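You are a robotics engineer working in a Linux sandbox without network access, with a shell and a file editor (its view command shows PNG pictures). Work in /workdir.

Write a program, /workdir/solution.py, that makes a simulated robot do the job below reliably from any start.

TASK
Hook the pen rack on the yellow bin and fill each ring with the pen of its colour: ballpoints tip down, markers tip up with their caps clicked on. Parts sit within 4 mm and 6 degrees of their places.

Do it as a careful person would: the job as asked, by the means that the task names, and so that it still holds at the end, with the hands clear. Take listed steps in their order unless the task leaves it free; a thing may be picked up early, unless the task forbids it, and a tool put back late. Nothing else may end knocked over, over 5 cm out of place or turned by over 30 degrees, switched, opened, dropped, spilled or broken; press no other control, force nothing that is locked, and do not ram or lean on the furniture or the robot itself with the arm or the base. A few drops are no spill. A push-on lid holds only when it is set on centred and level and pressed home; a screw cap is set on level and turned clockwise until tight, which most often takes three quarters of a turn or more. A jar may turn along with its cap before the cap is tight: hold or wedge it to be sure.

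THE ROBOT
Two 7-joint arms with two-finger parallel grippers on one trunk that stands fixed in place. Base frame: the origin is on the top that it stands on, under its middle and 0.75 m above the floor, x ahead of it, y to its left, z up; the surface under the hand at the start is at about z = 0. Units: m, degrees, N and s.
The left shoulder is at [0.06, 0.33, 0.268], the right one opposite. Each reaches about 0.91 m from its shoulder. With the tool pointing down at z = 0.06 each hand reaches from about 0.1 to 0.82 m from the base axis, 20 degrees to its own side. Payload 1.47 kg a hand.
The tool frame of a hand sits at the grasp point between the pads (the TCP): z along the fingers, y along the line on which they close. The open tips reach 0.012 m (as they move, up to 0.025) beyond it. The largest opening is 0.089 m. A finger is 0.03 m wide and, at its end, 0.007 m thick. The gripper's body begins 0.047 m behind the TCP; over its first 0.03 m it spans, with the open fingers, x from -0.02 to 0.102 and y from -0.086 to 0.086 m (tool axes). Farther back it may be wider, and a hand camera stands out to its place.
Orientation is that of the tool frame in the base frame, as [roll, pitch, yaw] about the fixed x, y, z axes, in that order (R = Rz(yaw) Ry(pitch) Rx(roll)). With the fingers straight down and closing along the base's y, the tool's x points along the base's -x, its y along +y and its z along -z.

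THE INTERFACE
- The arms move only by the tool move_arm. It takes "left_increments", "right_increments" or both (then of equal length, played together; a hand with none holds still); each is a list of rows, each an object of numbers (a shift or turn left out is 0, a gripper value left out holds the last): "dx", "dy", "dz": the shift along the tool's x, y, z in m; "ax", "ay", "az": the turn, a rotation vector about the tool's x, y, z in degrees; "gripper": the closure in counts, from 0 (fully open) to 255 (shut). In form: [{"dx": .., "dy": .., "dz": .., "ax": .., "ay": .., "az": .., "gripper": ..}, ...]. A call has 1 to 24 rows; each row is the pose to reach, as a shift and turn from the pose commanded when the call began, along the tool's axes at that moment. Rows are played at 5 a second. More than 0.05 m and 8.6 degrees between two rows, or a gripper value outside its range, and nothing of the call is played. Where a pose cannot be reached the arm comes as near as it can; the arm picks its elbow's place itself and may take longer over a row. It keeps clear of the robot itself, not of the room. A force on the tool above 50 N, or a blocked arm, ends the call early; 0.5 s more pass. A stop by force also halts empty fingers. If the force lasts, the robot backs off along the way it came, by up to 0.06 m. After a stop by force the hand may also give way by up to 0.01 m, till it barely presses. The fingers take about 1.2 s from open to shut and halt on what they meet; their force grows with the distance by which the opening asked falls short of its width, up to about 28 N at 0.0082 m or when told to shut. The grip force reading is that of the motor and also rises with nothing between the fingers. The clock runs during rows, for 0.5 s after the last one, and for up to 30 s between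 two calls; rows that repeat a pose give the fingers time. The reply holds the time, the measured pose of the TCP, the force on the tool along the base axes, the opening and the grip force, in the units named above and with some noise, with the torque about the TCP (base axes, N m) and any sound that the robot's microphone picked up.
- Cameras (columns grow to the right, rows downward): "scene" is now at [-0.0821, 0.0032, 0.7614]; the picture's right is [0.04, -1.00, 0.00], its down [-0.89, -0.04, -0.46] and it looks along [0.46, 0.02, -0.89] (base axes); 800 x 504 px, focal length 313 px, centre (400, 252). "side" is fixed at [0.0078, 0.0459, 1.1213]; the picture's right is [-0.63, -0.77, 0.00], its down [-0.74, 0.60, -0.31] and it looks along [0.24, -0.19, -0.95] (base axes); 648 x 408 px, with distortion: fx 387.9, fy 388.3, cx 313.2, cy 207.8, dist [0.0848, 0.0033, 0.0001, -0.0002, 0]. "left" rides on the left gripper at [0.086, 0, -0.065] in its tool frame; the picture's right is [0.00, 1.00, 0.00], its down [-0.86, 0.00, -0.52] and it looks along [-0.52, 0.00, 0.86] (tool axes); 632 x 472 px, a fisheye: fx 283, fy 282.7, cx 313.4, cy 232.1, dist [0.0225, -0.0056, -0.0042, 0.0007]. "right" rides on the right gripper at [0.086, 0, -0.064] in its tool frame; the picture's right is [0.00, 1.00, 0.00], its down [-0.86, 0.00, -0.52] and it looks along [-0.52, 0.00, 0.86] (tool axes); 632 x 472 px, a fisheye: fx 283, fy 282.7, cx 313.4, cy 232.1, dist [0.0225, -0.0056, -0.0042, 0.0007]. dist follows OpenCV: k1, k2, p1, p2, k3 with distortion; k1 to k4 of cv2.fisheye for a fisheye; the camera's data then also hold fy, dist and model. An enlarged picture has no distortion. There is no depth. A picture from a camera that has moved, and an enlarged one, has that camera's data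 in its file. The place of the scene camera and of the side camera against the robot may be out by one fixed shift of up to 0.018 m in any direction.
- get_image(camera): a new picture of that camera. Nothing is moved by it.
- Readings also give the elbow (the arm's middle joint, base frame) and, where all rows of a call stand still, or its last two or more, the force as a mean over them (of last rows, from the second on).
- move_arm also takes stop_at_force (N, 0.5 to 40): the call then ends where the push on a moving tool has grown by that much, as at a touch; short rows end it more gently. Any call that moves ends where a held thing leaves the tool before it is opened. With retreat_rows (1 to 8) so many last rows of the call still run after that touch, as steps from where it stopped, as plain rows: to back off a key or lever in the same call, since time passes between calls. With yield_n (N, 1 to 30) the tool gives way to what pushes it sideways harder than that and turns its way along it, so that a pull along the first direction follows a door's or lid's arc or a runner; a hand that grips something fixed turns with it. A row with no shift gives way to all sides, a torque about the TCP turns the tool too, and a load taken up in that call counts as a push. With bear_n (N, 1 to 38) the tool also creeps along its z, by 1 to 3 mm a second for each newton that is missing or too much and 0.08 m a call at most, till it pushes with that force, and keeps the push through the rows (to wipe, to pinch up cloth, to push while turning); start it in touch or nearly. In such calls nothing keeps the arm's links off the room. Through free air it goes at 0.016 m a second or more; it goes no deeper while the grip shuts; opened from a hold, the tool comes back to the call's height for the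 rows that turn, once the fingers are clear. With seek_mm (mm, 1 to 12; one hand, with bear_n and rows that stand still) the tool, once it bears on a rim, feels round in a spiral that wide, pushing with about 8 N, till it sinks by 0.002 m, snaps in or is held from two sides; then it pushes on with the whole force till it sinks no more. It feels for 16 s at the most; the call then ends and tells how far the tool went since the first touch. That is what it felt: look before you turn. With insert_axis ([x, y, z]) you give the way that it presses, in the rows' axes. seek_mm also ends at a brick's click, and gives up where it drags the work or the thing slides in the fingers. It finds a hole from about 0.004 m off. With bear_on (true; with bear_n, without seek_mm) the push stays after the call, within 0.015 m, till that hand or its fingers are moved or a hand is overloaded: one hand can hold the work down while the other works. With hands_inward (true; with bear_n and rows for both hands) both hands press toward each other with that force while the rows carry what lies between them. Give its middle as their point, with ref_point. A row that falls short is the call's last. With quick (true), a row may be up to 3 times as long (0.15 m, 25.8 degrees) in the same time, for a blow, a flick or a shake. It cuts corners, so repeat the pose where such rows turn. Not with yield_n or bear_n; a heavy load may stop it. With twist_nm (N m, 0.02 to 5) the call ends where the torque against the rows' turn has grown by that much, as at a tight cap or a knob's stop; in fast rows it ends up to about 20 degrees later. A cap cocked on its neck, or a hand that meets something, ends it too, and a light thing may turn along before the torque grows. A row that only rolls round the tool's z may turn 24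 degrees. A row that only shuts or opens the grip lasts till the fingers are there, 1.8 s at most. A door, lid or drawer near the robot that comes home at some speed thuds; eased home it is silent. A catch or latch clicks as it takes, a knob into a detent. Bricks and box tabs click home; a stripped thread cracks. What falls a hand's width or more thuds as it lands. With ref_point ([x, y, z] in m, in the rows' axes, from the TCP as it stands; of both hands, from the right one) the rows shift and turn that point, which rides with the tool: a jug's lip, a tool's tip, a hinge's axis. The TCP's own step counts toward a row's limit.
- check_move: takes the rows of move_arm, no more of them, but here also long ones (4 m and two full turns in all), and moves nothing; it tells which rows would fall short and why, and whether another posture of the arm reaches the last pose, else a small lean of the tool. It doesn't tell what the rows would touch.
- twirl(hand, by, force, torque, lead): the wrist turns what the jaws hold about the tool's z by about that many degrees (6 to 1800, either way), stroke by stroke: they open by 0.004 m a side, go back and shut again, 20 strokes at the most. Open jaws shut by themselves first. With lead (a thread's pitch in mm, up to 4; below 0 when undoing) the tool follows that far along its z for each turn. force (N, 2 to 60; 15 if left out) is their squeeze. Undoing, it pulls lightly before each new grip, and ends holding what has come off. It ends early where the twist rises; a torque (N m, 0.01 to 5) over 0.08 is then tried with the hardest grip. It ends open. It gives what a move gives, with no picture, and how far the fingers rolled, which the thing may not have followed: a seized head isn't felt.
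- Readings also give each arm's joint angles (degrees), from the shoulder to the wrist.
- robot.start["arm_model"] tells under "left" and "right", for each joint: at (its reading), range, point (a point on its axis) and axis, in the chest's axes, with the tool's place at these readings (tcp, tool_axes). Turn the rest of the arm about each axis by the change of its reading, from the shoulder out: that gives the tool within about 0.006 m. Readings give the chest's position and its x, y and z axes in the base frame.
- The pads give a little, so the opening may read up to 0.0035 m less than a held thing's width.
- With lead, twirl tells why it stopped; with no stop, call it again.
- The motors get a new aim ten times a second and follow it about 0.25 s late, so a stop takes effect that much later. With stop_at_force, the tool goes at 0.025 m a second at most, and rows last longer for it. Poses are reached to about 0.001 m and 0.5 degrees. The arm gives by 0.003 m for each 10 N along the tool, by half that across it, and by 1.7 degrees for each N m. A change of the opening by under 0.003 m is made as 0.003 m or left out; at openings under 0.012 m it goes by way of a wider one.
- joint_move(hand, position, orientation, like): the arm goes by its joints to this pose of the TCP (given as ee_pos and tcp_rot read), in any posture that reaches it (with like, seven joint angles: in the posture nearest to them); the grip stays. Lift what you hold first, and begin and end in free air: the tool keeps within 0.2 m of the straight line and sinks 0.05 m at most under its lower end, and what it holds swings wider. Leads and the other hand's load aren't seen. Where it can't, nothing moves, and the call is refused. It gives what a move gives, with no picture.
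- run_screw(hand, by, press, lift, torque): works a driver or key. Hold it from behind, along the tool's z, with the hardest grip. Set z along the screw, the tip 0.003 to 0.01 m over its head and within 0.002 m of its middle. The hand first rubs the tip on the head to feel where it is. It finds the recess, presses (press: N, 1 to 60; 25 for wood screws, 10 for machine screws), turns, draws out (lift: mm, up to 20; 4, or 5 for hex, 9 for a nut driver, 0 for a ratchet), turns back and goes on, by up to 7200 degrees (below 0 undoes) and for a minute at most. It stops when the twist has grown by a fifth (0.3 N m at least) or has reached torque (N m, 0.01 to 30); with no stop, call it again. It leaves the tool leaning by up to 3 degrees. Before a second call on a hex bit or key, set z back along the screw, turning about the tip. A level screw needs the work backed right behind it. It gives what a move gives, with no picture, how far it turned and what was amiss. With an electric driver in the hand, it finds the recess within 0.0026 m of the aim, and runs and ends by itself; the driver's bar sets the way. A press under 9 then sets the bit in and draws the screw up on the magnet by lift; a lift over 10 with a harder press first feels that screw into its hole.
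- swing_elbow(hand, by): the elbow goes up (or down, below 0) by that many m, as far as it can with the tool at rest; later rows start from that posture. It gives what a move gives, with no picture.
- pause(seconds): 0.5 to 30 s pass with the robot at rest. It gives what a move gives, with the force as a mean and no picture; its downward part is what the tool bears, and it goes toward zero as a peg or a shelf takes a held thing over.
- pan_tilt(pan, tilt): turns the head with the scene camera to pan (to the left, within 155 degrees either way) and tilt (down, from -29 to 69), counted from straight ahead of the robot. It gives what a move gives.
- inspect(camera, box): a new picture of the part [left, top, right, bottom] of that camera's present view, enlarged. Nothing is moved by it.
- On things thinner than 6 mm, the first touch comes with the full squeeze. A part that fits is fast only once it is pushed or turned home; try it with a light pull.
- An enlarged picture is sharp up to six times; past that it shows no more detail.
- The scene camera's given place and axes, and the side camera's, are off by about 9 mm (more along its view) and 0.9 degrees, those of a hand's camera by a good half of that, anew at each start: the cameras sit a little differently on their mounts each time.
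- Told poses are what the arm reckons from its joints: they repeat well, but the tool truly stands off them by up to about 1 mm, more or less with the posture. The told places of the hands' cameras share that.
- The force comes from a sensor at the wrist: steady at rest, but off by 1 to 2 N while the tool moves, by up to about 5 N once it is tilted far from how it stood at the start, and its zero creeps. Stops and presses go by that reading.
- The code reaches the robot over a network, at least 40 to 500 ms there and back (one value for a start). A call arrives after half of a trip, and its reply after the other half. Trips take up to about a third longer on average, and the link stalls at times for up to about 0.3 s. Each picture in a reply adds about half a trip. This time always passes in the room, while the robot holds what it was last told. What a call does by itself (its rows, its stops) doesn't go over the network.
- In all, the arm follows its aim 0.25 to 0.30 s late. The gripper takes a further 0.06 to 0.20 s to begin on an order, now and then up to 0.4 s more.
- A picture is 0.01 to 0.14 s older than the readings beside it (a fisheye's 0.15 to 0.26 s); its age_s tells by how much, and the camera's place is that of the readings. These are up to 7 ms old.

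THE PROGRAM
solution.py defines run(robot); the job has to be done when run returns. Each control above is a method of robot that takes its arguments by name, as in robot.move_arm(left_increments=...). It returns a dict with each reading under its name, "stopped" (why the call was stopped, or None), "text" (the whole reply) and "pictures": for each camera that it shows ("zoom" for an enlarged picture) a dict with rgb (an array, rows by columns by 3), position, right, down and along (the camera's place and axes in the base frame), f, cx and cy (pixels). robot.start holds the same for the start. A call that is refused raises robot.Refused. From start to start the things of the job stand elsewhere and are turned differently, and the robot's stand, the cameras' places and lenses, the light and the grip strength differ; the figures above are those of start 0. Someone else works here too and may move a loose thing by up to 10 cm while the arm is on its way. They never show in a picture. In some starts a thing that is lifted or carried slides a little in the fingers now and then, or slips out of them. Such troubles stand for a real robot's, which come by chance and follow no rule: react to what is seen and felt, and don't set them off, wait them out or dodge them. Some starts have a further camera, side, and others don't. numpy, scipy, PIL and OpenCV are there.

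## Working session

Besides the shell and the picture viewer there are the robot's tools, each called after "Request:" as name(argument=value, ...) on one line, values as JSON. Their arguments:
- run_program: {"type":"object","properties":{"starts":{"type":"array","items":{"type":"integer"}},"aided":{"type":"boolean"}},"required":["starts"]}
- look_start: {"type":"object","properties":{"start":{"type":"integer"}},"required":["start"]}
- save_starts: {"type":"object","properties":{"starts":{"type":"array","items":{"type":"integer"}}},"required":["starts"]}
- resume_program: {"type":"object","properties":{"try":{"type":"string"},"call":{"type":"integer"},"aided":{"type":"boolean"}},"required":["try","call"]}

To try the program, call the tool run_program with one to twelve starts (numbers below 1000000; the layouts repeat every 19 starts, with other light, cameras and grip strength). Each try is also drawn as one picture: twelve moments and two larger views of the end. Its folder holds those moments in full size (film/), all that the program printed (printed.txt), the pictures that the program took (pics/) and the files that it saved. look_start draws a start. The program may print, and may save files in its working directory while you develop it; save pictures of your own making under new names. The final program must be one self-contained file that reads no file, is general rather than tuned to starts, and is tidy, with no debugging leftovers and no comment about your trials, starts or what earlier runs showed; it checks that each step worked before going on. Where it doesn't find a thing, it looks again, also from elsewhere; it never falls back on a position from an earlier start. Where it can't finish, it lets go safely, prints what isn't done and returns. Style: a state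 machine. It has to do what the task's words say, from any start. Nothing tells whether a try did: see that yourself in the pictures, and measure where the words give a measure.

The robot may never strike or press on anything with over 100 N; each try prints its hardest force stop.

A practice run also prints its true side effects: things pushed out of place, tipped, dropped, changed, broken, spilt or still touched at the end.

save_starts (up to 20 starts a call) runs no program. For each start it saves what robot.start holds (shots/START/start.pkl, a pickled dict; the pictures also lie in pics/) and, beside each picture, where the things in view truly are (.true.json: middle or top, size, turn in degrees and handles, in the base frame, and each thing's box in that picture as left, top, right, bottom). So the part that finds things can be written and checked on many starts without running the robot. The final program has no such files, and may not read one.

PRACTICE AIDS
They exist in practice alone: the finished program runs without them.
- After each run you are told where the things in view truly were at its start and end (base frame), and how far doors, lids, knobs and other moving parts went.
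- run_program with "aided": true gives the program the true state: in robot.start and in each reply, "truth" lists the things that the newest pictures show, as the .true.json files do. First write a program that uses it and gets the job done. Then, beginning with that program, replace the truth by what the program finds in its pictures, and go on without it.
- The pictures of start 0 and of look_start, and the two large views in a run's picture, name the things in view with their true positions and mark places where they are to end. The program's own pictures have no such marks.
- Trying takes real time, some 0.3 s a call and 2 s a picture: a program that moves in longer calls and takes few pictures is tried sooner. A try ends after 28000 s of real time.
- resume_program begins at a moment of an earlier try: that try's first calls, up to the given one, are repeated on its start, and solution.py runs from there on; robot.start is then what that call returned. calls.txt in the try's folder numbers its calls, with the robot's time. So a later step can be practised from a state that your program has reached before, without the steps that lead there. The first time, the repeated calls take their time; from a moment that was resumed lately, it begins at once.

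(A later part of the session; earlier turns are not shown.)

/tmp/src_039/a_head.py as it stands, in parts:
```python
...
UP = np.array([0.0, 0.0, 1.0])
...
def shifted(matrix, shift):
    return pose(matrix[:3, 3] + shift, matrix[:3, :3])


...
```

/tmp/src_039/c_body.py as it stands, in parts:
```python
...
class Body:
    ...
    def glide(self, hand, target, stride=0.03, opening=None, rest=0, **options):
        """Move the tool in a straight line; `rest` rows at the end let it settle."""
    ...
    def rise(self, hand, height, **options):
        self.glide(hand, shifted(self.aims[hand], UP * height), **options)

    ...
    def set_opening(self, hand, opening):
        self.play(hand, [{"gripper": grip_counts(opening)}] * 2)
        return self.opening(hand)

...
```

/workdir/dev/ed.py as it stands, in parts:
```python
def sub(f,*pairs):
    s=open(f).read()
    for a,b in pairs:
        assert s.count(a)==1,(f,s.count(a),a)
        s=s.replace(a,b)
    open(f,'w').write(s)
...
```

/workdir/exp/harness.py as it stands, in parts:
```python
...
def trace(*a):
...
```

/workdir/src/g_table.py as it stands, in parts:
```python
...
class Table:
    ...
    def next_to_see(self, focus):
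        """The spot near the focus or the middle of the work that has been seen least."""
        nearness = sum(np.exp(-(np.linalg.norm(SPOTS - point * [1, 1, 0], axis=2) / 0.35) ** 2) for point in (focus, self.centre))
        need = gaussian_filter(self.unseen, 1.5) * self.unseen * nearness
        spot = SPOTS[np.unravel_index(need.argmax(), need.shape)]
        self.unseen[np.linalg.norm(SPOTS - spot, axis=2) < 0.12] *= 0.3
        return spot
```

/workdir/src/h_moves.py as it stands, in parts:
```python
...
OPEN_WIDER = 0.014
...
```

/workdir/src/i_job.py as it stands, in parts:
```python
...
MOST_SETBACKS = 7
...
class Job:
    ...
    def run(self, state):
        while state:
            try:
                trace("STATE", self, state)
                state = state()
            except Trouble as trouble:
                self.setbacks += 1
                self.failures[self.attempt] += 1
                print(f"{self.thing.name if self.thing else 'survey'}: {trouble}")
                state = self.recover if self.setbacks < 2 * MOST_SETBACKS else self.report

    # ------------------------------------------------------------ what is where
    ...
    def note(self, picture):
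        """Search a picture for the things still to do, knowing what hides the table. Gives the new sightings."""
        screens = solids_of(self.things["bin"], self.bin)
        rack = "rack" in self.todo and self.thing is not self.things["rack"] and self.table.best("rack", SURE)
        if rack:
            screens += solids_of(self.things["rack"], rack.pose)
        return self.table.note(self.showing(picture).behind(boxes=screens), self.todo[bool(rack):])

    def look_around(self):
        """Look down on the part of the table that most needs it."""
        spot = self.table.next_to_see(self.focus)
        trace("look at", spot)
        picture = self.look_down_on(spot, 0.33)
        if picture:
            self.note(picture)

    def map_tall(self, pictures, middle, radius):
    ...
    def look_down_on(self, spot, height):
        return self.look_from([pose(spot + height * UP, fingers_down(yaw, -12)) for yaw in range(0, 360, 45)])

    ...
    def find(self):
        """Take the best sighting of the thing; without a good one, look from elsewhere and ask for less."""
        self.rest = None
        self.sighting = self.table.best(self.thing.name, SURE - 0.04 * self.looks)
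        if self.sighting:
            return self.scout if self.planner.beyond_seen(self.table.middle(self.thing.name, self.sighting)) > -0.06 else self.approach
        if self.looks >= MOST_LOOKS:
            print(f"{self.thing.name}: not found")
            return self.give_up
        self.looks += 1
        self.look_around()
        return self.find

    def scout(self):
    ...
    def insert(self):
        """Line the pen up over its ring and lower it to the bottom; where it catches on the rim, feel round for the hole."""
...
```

```bash
cd /workdir; sed -n 456,780p src/i_job.py
```

```text
    def peer(self):
        """No hand can get at the sighting: see from above whether it is the thing, and if so whether the bin is in its way."""
        try:
            picture = self.look_down_on(self.table.middle(self.thing.name, self.sighting), 0.2)
        except Trouble:
            self.table.doubt(self.thing.name, self.sighting, 0.2)
            raise
        if not picture:
            self.table.doubt(self.thing.name, self.sighting, 0.35)
        elif self.recognise(picture) and not self.transfers([self.rest]):
            if self.nudge_needed() is None:
                raise Trouble("no hand can get at it")
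            return self.nudge
        return self.find

    def nudge(self):
        """There is no room for the hand between the thing and the bin: take the bin by a wall and slide it a little."""
        body, shift = self.body, self.nudge_needed()
        self.setbacks += 1
        plans = [plan for hand in HANDS for plan in self.planner.plans(hand, wall_paths(self.bin), gripper_balls(WALL_OPENING))]
        choice = self.move(sorted(plans, key=lambda plan: plan.cost))
        if not self.see_bin(self.eyes.look(self.hand)):
            return self.relocate
        above, *_, tool = wall_paths(self.bin)[choice]
        body.go(self.hand, above, opening=WALL_OPENING)
        body.go(self.hand, tool, stride=0.008, stop_at_force=5)
        if not 0.002 < body.set_opening(self.hand, 0) < 0.016:
            raise Trouble("the bin's wall is not in the fingers")
        body.glide(self.hand, shifted(tool, shift), stride=0.004, stop_at_force=8)
        shift = (body.pose(self.hand) - tool)[:3, 3] * [1, 1, 0]
        self.nudged, self.bin, self.rack = self.nudged + shift, shifted(self.bin, shift), shifted(self.rack, shift)
        body.set_opening(self.hand, WALL_OPENING)
        body.go(self.hand, shifted(above, shift), stride=0.02)
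        self.see_bin(self.eyes.look(self.hand))
        return self.find

    def examine(self):
        """Make sure that it is the thing, and settle on a grip."""
        if not self.recognise(self.eyes.look(self.hand)):
            return self.find
        grips = [grip for grips in grips_for(self.thing, self.rest) for grip in grips if grip.kind == self.grip.kind]
        paths = [[self.body.aims[self.hand]] + grip_path(self.rest, grip) for grip in grips]
        plans = self.planner.plans(self.hand, paths, grip_balls(self.grip, self.margin() - 0.001), tries=1) if grips else []
        if not plans or np.linalg.norm(carry(self.rest, self.thing.middle) - self.table.middle(self.thing.name, self.sighting)) > 0.03:
            self.setbacks += 1
            return self.find if self.setbacks < MOST_SETBACKS else self.give_up
        self.grip = grips[min(plans, key=lambda plan: plan.cost + grips[plan.choice].cost).choice]
        trace("grip", self.grip, self.grip.tool)
        return self.grasp

    def grasp(self):
        """Come down gently, feel for the table if the thing is flat on it, and shut the fingers."""
        body, hand = self.body, self.hand
        _, above, _, tool = pick_path(self.rest @ self.grip.tool)
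        body.go(hand, above, opening=self.grip.opening)
        if self.thing.name == "rack" or is_upright(self.rest):
            body.go(hand, tool, stride=0.005, stop_at_force=6)
        else:
            body.go(hand, tool @ pose([0, 0, -0.007]), stride=0.005, stop_at_force=6)
            body.glide(hand, tool @ pose([0, 0, 0.005]), stride=0.002, stop_at_force=3)
            growth = 0 if self.grip.kind == "rake" else fingertip_reach(self.thing.width) - fingertip_reach(self.grip.opening)
            level = body.pose(hand)[2, 3] - tool[2, 3] + TIP_GAP + growth
            trace("touch", level)
            if level > 0.003:
                raise Trouble("the fingers came down on something")
            self.rest, tool = shifted(self.rest, UP * level), shifted(tool, UP * level)
            body.go(hand, tool, rest=1)
        if self.grip.kind == "rake":
            return self.drag
        if body.set_opening(hand, 0) < 0.002:
            self.table.lose(self.thing.name, tool[:3, 3])
            self.table.doubt(self.thing.name, self.sighting, 0.7)
        self.check_hold()
        self.held = in_pads(tool, body.pose(hand), self.rest)
        self.table.vacate(self.thing, self.rest)
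        self.placed.pop(self.thing.name, None)
        return self.lift

    def drag(self):
        """Draw the thing over the table into the open, and leave it there."""
        body, hand = self.body, self.hand
        drawn, above = rake_path(body.aims[hand])
        body.glide(hand, shifted(drawn, UP * 0.0005), stride=0.005, stop_at_force=6)
        self.table.confirm(self.thing, shifted(self.rest, (body.pose(hand)[:3, 3] - (self.rest @ self.grip.tool)[:3, 3]) * [1, 1, 0]))
        body.go(hand, above, stride=0.02)
        self.setbacks += 1
        return self.find

    def lift(self):
        """Raise the thing; where a part of it lies under the bin's rim, draw it out first."""
        body, hand = self.body, self.hand
        self.vacated.setdefault(self.thing.name, self.rest)
        self.furnish()
        shifts = [np.zeros(3)] + [reach * heading(yaw) for reach in (0.012, 0.024, 0.036) for yaw in range(0, 360, 45)]
        paths = [[shifted(body.aims[hand] @ pose([0, 0, -back]), shift) for back in np.linspace(0.01, 0.13, 13)] for shift in shifts]
        room = self.planner.room_for(paths, self.planner.load)
        choice = 0 if room[0] > 0 else np.minimum(self.planner.room_for(paths, self.planner.carried(hand)), 0.004).argmax()
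        trace("lift", room[0], shifts[choice])
        if choice:
            body.glide(hand, paths[choice][0], stride=0.006, stop_at_force=6)
        body.go(hand, paths[choice][-1], stride=0.02)
        self.check_hold()
        return self.bring

    def bring(self):
        """Carry the thing to where the camera sees its home."""
        self.furnish()
        plans = [] if self.grip.kind in DETOURS else self.deliveries(self.hand, self.held)
        trace("deliveries", plans[:3])
        try:
            self.azimuth = self.move(plans)
        except NoWay:
            self.failures[self.hand, self.grip.kind] += 3
            self.setbacks += 1
            return self.set_down
        self.attempt = self.side(self.hand, self.azimuth)
        self.check_hold()
        return self.hook if self.thing.name == "rack" else self.press if self.thing.sort == "cap" else self.insert

    def set_down(self):
        """Lay the thing down where something lay before, if possible so that it can be taken home from there."""
        body, hand = self.body, self.hand
        self.furnish()
        tilt = pose((0, 0, 0), turn("z", -bearing(self.rest[:3, 1]) + 90)) @ pose(UP * self.rest[2, 3], self.rest[:3, :3])
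        rests = [level_pose(*carry(place, self.things[name].middle)[:2], 0, bearing(place[:3, 1]) - 90 + yaw) @ pose(-carry(tilt, self.thing.middle) * [1, 1, 0]) @ tilt
                 for name, place in self.vacated.items() if name == self.thing.name or self.things[name].sort != "cap"
                 for yaw in range(0, 360, 45 if name == "rack" else 180)]
        plans = self.planner.plans(hand, [pick_path(rest @ self.grip.tool) for rest in rests], gripper_balls(self.grip.opening))
        if not plans:
            raise Trouble("there is no place to put it down")
        onward = self.transfers([rests[choice] for choice in {plan.choice for plan in plans}])
        plans = [plan._replace(cost=plan.cost + next((way.cost for way in onward if way.choice[0] is rests[plan.choice]), 2 * SET_DOWN_COST)) for plan in plans]
        rest = rests[self.move(sorted(plans, key=lambda plan: plan.cost))]
        trace("set down", rest, min(plan.cost for plan in plans))
        view, above, _, tool = pick_path(rest @ self.grip.tool)
        body.go(hand, above)
        body.glide(hand, shifted(tool, -UP * 0.004), stride=0.004, stop_at_force=3)
        self.check_hold()
        body.rise(hand, 0.001)
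        self.table.confirm(self.thing, rest)
        self.held = None
        body.set_opening(hand, self.grip.opening)
        body.go(hand, view, stride=0.02)
        return self.find if self.setbacks < MOST_SETBACKS else self.give_up

    def relocate(self):
        """The bin is not where it was: look for it, or for the rack on it, from here and then from above on either side."""
        self.setbacks += 1
        if self.find_home(self.eyes.look(self.hand)):
            return self.resume()
        for aside in (0, 0.12, -0.12):
            above = self.bin[:3, 3] + aside * self.bin[:3, 0] + 0.42 * UP
            picture = self.look_from([pose(above + 0.1 * heading(yaw + 180), fingers_down(yaw)) for yaw in range(0, 360, 45)])
            if picture and self.find_home(picture):
                return self.resume()
        self.undone.append("rack")
        self.setbacks = max(self.setbacks, MOST_SETBACKS)
        raise Trouble("the bin is not to be seen")

    def hook(self):
        """Lower the rack into the bin, draw it against the back wall and let it down over the rim."""
        body, hand = self.body, self.hand
        picture = self.eyes.look(hand)
        self.fit_hold(picture)
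        if not self.fit_bin(self.showing(picture, "bin")):
            return self.relocate
        seat = self.feel_in(self.home())
        back = -0.004
        drawn, eased, down = (seat @ pose([along, 0, up]) @ inverse(self.held) for along, up in ((back, 0.012), (back + 0.001, 0.012), (back + 0.001, -0.004)))
        body.go(hand, drawn, stride=0.003, rest=1)
        body.go(hand, eased, rest=1)
        body.glide(hand, down, stride=0.003, stop_at_force=5)
        self.check_hold()
        trace("height", self.held_pose()[2, 3] - seat[2, 3])
        if self.held_pose()[2, 3] - seat[2, 3] > 0.0025:
            raise Trouble("it did not go down on the bin")
        self.rack = seat @ pose([back, 0, 0])
        return self.let_go

    def insert(self):
        """Line the pen up over its ring and lower it to the bottom; where it catches on the rim, feel round for the hole."""
        body, hand = self.body, self.hand
        picture = self.look_at_rack(self.held_pose())
        if not self.fit_rack(picture, self.rack, 0.008):
            return self.relocate
        if self.fit_hold(picture):
            self.setbacks += 1
            return self.bring
        _, near, above, hover, _ = self.path_home(self.azimuth, self.held)
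        body.go(hand, near)
        for stop in (above, hover):
            body.go(hand, stop, stride=0.005, stop_at_force=6)
        picture = self.eyes.look(hand, self.hole() + circle(np.zeros(3), 0.07, 8)[:, :3])
        self.fit_rack(picture, self.rack, 0.003)
        self.check_slide(picture)
        self.settle(shifted(self.path_home(self.azimuth, self.held)[3], AIM_OUT * heading(self.azimuth) - 0.003 * UP))
        bottom = shifted(body.aims[hand], -UP * (Rack.depth + HOVER + 0.003))
        touched = body.glide(hand, bottom, stride=0.003, stop_at_force=4)["stopped"]
        trace("depth", self.hole() - self.held_pose()[:3, 3], self.depth())
        if touched and 0.2 * Rack.depth < self.depth() < 0.7 * Rack.depth:
            touched = body.glide(hand, bottom, stride=0.003, stop_at_force=7)["stopped"]
        for _ in range(3):
            self.check_hold()
            trace("depth", self.hole() - self.held_pose()[:3, 3], self.depth())
            if touched and SEEK_FROM[self.thing.sort] < self.depth() < 0.7 * Rack.depth:
                body.seek(hand)
        if not touched or self.depth() < 0.7 * Rack.depth:
            raise Trouble("it did not go into its ring")
        return self.let_go

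    def press(self):
        """Line the cap up over its marker's nib, and press harder and harder until it snaps on."""
        body, hand = self.body, self.hand
        picture = self.look_at_rack(self.held_pose())
        if not self.fit_rack(picture, self.rack, 0.008):
            return self.relocate
        self.fit_hold(picture)
        self.fit_marker(picture)
        for stop in self.path_home(self.azimuth, self.held)[1:3]:
            body.go(hand, stop)
        picture = self.look_at_rack(self.held_pose())
        rack_seen = self.fit_rack(picture, self.rack, 0.003)
        self.fit_hold(picture)
        if not self.fit_marker(picture) and not rack_seen:
            raise Trouble("its marker is not to be seen")
        self.settle(standing(carry(self.marker(), (NIB_END, 0, 0)) + UP * 0.004, self.azimuth) @ inverse(self.held))
        home, idle = standing(self.home()[:3, 3], self.azimuth) @ inverse(self.held), body.force(hand)[2]
        for beyond in np.arange(0.009, 0.035, 0.003):
            reply = body.glide(hand, shifted(home, -UP * beyond), stride=0.003, stop_at_force=PRESS_FORCE)
            trace("pressed", self.held_pose()[:3, 3] - self.home()[:3, 3], body.force(hand), reply.get("heard"))
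            if reply.get("heard") or body.force(hand)[2] - idle > PRESS_FORCE or self.held_pose()[2, 3] - self.home()[2, 3] > 0.012:
                break
        self.check_hold()
        if not reply.get("heard") and self.held_pose()[2, 3] - self.home()[2, 3] > 0.005:
            raise Trouble("it did not go on its marker")
        body.glide(hand, shifted(home, UP * (body.pose(hand)[2, 3] - home[2, 3])), stride=0.005)
        return self.let_go

    def let_go(self):
        """Open the fingers, where there is room so wide that a leaning ballpoint stays clear of them, and draw them off."""
        body, hand = self.body, self.hand
        body.rise(hand, 0.0005)
        path, opening = [body.aims[hand], *way_out(body.aims[hand], self.thing)], self.thing.width + OPEN_BARELY
        wider = (0.004, 0.002) if self.thing.sort == "ballpoint" else ()
        body.set_opening(hand, opening + next((more for more in wider if self.planner.room_for([path], gripper_balls(opening + more))[0] > 0), 0))
        self.held = None
        self.placed[self.thing.name] = inverse(self.rack) @ (self.rack if self.thing.name == "rack" else self.home())
        for stop in path[1:]:
            body.glide(hand, stop, stride=gap(body.aims[hand], stop)[0] / 2.9)
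        return self.check

    def check(self):
        """See that the thing sits where it belongs; if it does not seem to, look once more from another side."""
        name = self.thing.name
        if name == "rack":
            picture = self.eyes.look(self.hand)
            place, found = fit([picture], self.thing.outline, self.rack, (0.005, 0.005, 0.005, 1, 1, 3), 0.01)
            self.fit_bin(self.showing(picture, "bin"))
        else:
            picture = self.look_at_rack(self.home())
            if not self.fit_rack(picture, self.rack, 0.008):
                return self.relocate
            place, found = fit([self.showing(picture, name)], self.thing.outline, self.home(), (0.002, 0.001, 0.001, 0, 2, 2), 0.006, IN_RING)
        trace("check", inverse(self.home()) @ place, found)
        if found >= (0.3 if self.thing.sort == "ballpoint" else 0.5) and gap(self.home(), place)[0] < 0.008:
            if name == "rack":
                self.rack = level_pose(*place[:2, 3], Rack.seat[2, 3], bearing(place[:3, 0]))
            self.todo.pop(0)
            return self.choose
        self.failures["check"] += 1
        if self.failures["check"] % 2:
            return self.review
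        del self.placed[name]
        raise Trouble("it is not to be seen in its place")

    def review(self):
        """Bring the camera to where it sees the thing's home from a little aside."""
        self.look_from([self.path_home(self.azimuth + aside, inverse(self.grip.tool))[0] for aside in (-30, -15, 15, 30)])
        return self.check

    def recover(self):
        """Rise clear, and go on from what is in the fingers. A hold that has failed twice is taken anew."""
        body, hand = self.body, self.hand
        if self.thing is None:
            return self.report if self.setbacks >= 3 else self.finish if not self.todo else self.survey
        if self.held is None or body.opening(hand) < self.thing.width - 0.004:
            self.focus = body.pose(hand)[:3, 3]
            if self.held is not None:
                self.held = None
                self.table.lose(self.thing.name, self.focus)
                self.looks = 0
            body.set_opening(hand, self.thing.width + OPEN_WIDER)
        if body.pose(hand)[2, 3] < 0.28:
            body.rise(hand, max(0.065, 0.16 - body.pose(hand)[2, 3]), stride=0.015)
        if self.held is not None:
            return self.set_down if self.setbacks >= MOST_SETBACKS or self.failures[self.attempt] == 2 else self.bring
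        if self.setbacks >= MOST_SETBACKS:
            return self.give_up
        return self.relocate if np.linalg.norm((self.focus - self.bin[:3, 3])[:2]) < 0.2 else self.resume()

    def give_up(self):
        self.undone.append(self.todo.pop(0))
        return self.choose

    def finish(self):
        self.furnish()
        for hand in HANDS:
            self.park(hand)
        return self.report

    def report(self):
        left = dict.fromkeys(self.undone + self.todo)
        print(f"Not done: {', '.join(left)}." if left else "The rack is on the bin and all pens are in it.")


def run(robot):
    job = Job(robot)
    job.run(job.survey)
```

```bash
cd /workdir; cat dev/final.py; cat dev/sum.sh; cat dev/ed.py
```

```text
"""final.py: solution.py without the development traces"""
import glob,re,ast
src=''.join(open(f).read() for f in sorted(glob.glob('src/*.py')))
src=''.join(l for l in src.splitlines(True) if not re.match(r'\s*trace\(',l) and l!='import time\n')
tree=ast.parse(src)
names={n.id for n in ast.walk(tree) if isinstance(n,ast.Name) and isinstance(n.ctx,ast.Load)}|{n.attr for n in ast.walk(tree) if isinstance(n,ast.Attribute) and isinstance(n.ctx,ast.Load)}
for n in ast.walk(tree):
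    if isinstance(n,(ast.FunctionDef,ast.ClassDef)) and n.name not in names and n.name not in('run','__init__'): print('unused def',n.name)
    if isinstance(n,ast.Name) and isinstance(n.ctx,ast.Store) and n.id not in names and n.id!='_': print('unused name',n.id,n.lineno)
    if isinstance(n,ast.Attribute) and isinstance(n.ctx,ast.Store) and n.attr not in names: print('unused attr',n.attr,n.lineno)
    if isinstance(n,(ast.Import,ast.ImportFrom)):
        for a in n.names:
            if (a.asname or a.name) not in names: print('unused import',a.name)
    if isinstance(n,ast.FunctionDef):
        loads={m.id for m in ast.walk(n) if isinstance(m,ast.Name) and isinstance(m.ctx,ast.Load)}
        for m in ast.walk(n):
            if isinstance(m,ast.Name) and isinstance(m.ctx,ast.Store) and m.id not in loads and m.id!='_': print('unused local',n.name,m.id)
assert 'trace' not in src
open('solution.py','w').write(src); print(len(src.splitlines()),'lines')
#!/bin/bash
# states per thing, with the unusual lines
for r in "$@"; do echo "== $r"; awk '
$1=="---"{ if($5=="choose"){printf "\n"} else if($5=="find"&&last=="choose"){printf "%s %s[%s]:", $6,($7=="cap"?"cap":""),$2} else if($5!~/^(grasp|lift|let_go|check|bring|approach)$/){printf " %s", $5}; last=$5 }
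$1=="!!!"&&$2!="sim"{ $1=""; printf " <<%s>>", $0 }
$2=="depth"&&$NF!=ld{ printf " d=%s", $NF; ld=$NF }
$1=="---"{ld=""}
$2=="route"&&$3<0.02{ printf " NARROW" }
$2=="refused"{ printf " REFUSED" }
$2=="landed"{ printf " landed" }
$2=="look"{ printf " look" }
END{printf "\n"}' runs/$r/trace.txt; done
def sub(f,*pairs):
    s=open(f).read()
    for a,b in pairs:
        assert s.count(a)==1,(f,s.count(a),a)
        s=s.replace(a,b)
    open(f,'w').write(s)
def between(f,a,b,new):
    s=open(f).read(); assert s.count(a)==1,(a,s.count(a)); i=s.index(a); j=s.index(b,i+1); open(f,'w').write(s[:i]+new+s[j:])
```

```bash
cd /workdir; cp -r src /tmp/src_043; cat > /tmp/e.py <<'EOF'
import sys; sys.path.insert(0,'dev')
from ed import *
sub('src/i_job.py',
("""                state = self.recover if self.setbacks < 2 * MOST_SETBACKS else self.report
""","""                state = self.recover if self.setbacks < 2 * MOST_SETBACKS else self.report if self.held is None else self.abandon
"""),
('''        """Look down on the part of the table that most needs it."""
        spot = self.table.next_to_see(self.focus)
        trace("look at", spot)
        picture = self.look_down_on(spot, 0.33)
        if picture:
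            self.note(picture)
''','''        """Look down on the part of the table that most needs it; gives whether a hand could get there."""
        spot = self.table.next_to_see(self.focus)
        trace("look at", spot)
        picture = self.look_down_on(spot, 0.33)
        if picture:
            self.note(picture)
        return bool(picture)
'''),
("""        self.looks += 1
        self.look_around()
        return self.find
""","""        self.looks += 0.25
        if self.look_around():
            self.looks += 0.75
        return self.find
"""),
("""    def finish(self):
""",'''    def abandon(self):
        """Nothing else has worked: lower the thing until it touches, let it go there and rise."""
        body, hand, self.held = self.body, self.hand, None
        start = body.aims[hand]
        body.glide(hand, shifted(start, -UP * start[2, 3]), stop_at_force=3)
        body.set_opening(hand, self.thing.width + OPEN_WIDER)
        body.glide(hand, start)
        return self.report

    def finish(self):
'''))
EOF
python3 /tmp/e.py; cat src/g_table.py; python3 dev/final.py; python3 dev/build.py
```

```text
# ---------------------------------------------------------------- what is known of the table

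SPOTS = np.moveaxis(np.mgrid[-0.2:0.9:0.05, -0.9:0.95:0.05, :1][..., 0], 0, -1)
WORK_RADIUS = 0.58


def tall_points(pictures, known):
    """Points on things that stand above the clutter, found where the rays to a feature in two pictures meet.
    Stray points are left out, and so are those round the known things (thing, place)."""
    features, points = [], [np.zeros((0, 3))]
    for picture in pictures:
        keys, traits = cv2.SIFT_create(3000, contrastThreshold=0.012).detectAndCompute(cv2.cvtColor(picture.data["rgb"], cv2.COLOR_RGB2GRAY), None)
        if len(keys) > 10:
            features.append((picture, picture.rays(np.array([key.pt for key in keys])).astype(np.float32), units(np.sqrt(traits))))
    for (one, rays, traits), (other, other_rays, other_traits) in itertools.combinations(features, 2):
        base, likeness = other.eye - one.eye, traits @ other_traits.T
        likeness[np.abs(units(np.cross(rays, base)).astype(np.float32) @ other_rays.T) > 0.012] = 0
        best = likeness.argmax(axis=1)
        runner_up, first = np.partition(likeness, -2, axis=1)[:, -2:].T
        across = np.cross(rays, other_rays[best])
        parallax = np.linalg.norm(across, axis=1) + 1e-9
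        lengths = (np.cross(base, other_rays[best]) * across).sum(axis=1) / parallax ** 2
        met = one.eye + rays * lengths[:, None]
        good = (likeness.argmax(axis=0)[best] == np.arange(len(best))) & (first > 0.88) & (1 - first < 0.55 * (1 - runner_up))
        good &= (parallax > 0.06) & (lengths > 0.15) & (met[:, 2] > CLUTTER_HEIGHT) & (met[:, 2] < UNSEEN_HEIGHT + 0.03)
        points.append(met[good][one.shows(met[good]) & other.shows(met[good])])
    points = np.unique(np.round(np.vstack(points) / 0.01), axis=0) * 0.01
    for thing, place in known:
        local, corners = carry(inverse(place), points)[:, :2], np.vstack(thing.boxes)[:, :2]
        points = points[((local < corners.min(axis=0) - 0.04) | (local > corners.max(axis=0) + 0.04)).any(axis=1)]
    return points[(np.linalg.norm(points[:, None] - points, axis=2) < 0.04).sum(axis=1) > 4]


def lies_on(points, thing, place, margin):
    return np.min([distance_to_box(points, solid) for solid in solids_of(thing, place)], axis=0) < margin


class Table:
    """Where the pictures have shown things to rest, and which parts of the table they have not shown well."""

    def __init__(self, things):
        self.things = things
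        self.sightings = {name: [] for name in things}
        self.doubted = {name: [] for name in things}
        self.unseen = np.ones(SPOTS.shape[:2])
        self.centre = None
        self.lost_at = {}

    def middle(self, name, sighting):
        return carry(sighting.pose, self.things[name].middle)

    def note(self, picture, names):
        """Search a picture for things; older sightings that it should have confirmed count less. Gives the new ones."""
        paint_map = PaintMap(picture)
        self.unseen[picture.shows(SPOTS) & (paint_map.grain(SPOTS) < 0.0025)] *= 0.3
        fresh = {name: paint_map.search(self.things[name]) for name in names}
        for name in names:
            for index, old in enumerate(self.sightings[name]):
                if picture.shows(carry(old.pose, np.vstack(self.things[name].boxes))).all() and paint_map.grain(self.middle(name, old)) < old.grain:
                    self.sightings[name][index] = old._replace(worth=old.worth * 0.7)
            self.sightings[name] += fresh[name]
        return fresh

    def doubts(self, name, sighting):
        """The shares of its worth that the doubts round a sighting leave to it."""
        return [share for point, share in self.doubted[name] if np.linalg.norm(point - self.middle(name, sighting)) < 0.04]

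    def worth(self, name, sighting):
        """Less for each doubt, and less far from the middle of the work or from where the thing was lost."""
        middle = self.middle(name, sighting)
        afar, astray = (0 if point is None else np.linalg.norm((middle - point)[:2]) for point in (self.centre, self.lost_at.get(name)))
        nearness = (afar < WORK_RADIUS) * (1 - 0.25 * ramp(afar, 0.35, WORK_RADIUS)) * (1 - 0.4 * ramp(astray, 0.15, 0.4))
        return sighting.worth * math.prod(self.doubts(name, sighting)) * nearness

    def best(self, name, least):
        sightings = [sighting for sighting in self.sightings[name] if self.worth(name, sighting) >= least]
        return max(sightings, key=lambda sighting: self.worth(name, sighting), default=None)

    def doubt(self, name, sighting, share):
        self.doubted[name].append((self.middle(name, sighting), share))

    def vacate(self, thing, place):
        """Drop the thing's sightings. Whatever else was seen in its place was a mistake."""
        for name, sightings in self.sightings.items():
            self.sightings[name] = [sighting for sighting in sightings
                                    if name != thing.name and not lies_on(self.middle(name, sighting), thing, place, 0.015)]

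    def confirm(self, thing, place):
        self.vacate(thing, place)
        self.sightings[thing.name], self.doubted[thing.name] = [Sighting(1.0, 1.0, 0.001, place)], []
        self.lost_at.pop(thing.name, None)

    def lose(self, name, point):
        self.sightings[name], self.doubted[name], self.lost_at[name] = [], [], point
        self.unseen[:] = 1

    def unsee(self, point):
        """Something has changed round this point, so it is worth another look."""
        self.unseen[np.linalg.norm(SPOTS - point * [1, 1, 0], axis=2) < 0.15] = 1

    def next_to_see(self, focus):
        """The spot near the focus or the middle of the work that has been seen least."""
        nearness = sum(np.exp(-(np.linalg.norm(SPOTS - point * [1, 1, 0], axis=2) / 0.35) ** 2) for point in (focus, self.centre))
        need = gaussian_filter(self.unseen, 1.5) * self.unseen * nearness
        spot = SPOTS[np.unravel_index(need.argmax(), need.shape)]
        self.unseen[np.linalg.norm(SPOTS - spot, axis=2) < 0.12] *= 0.3
        return spot
1956 lines
```

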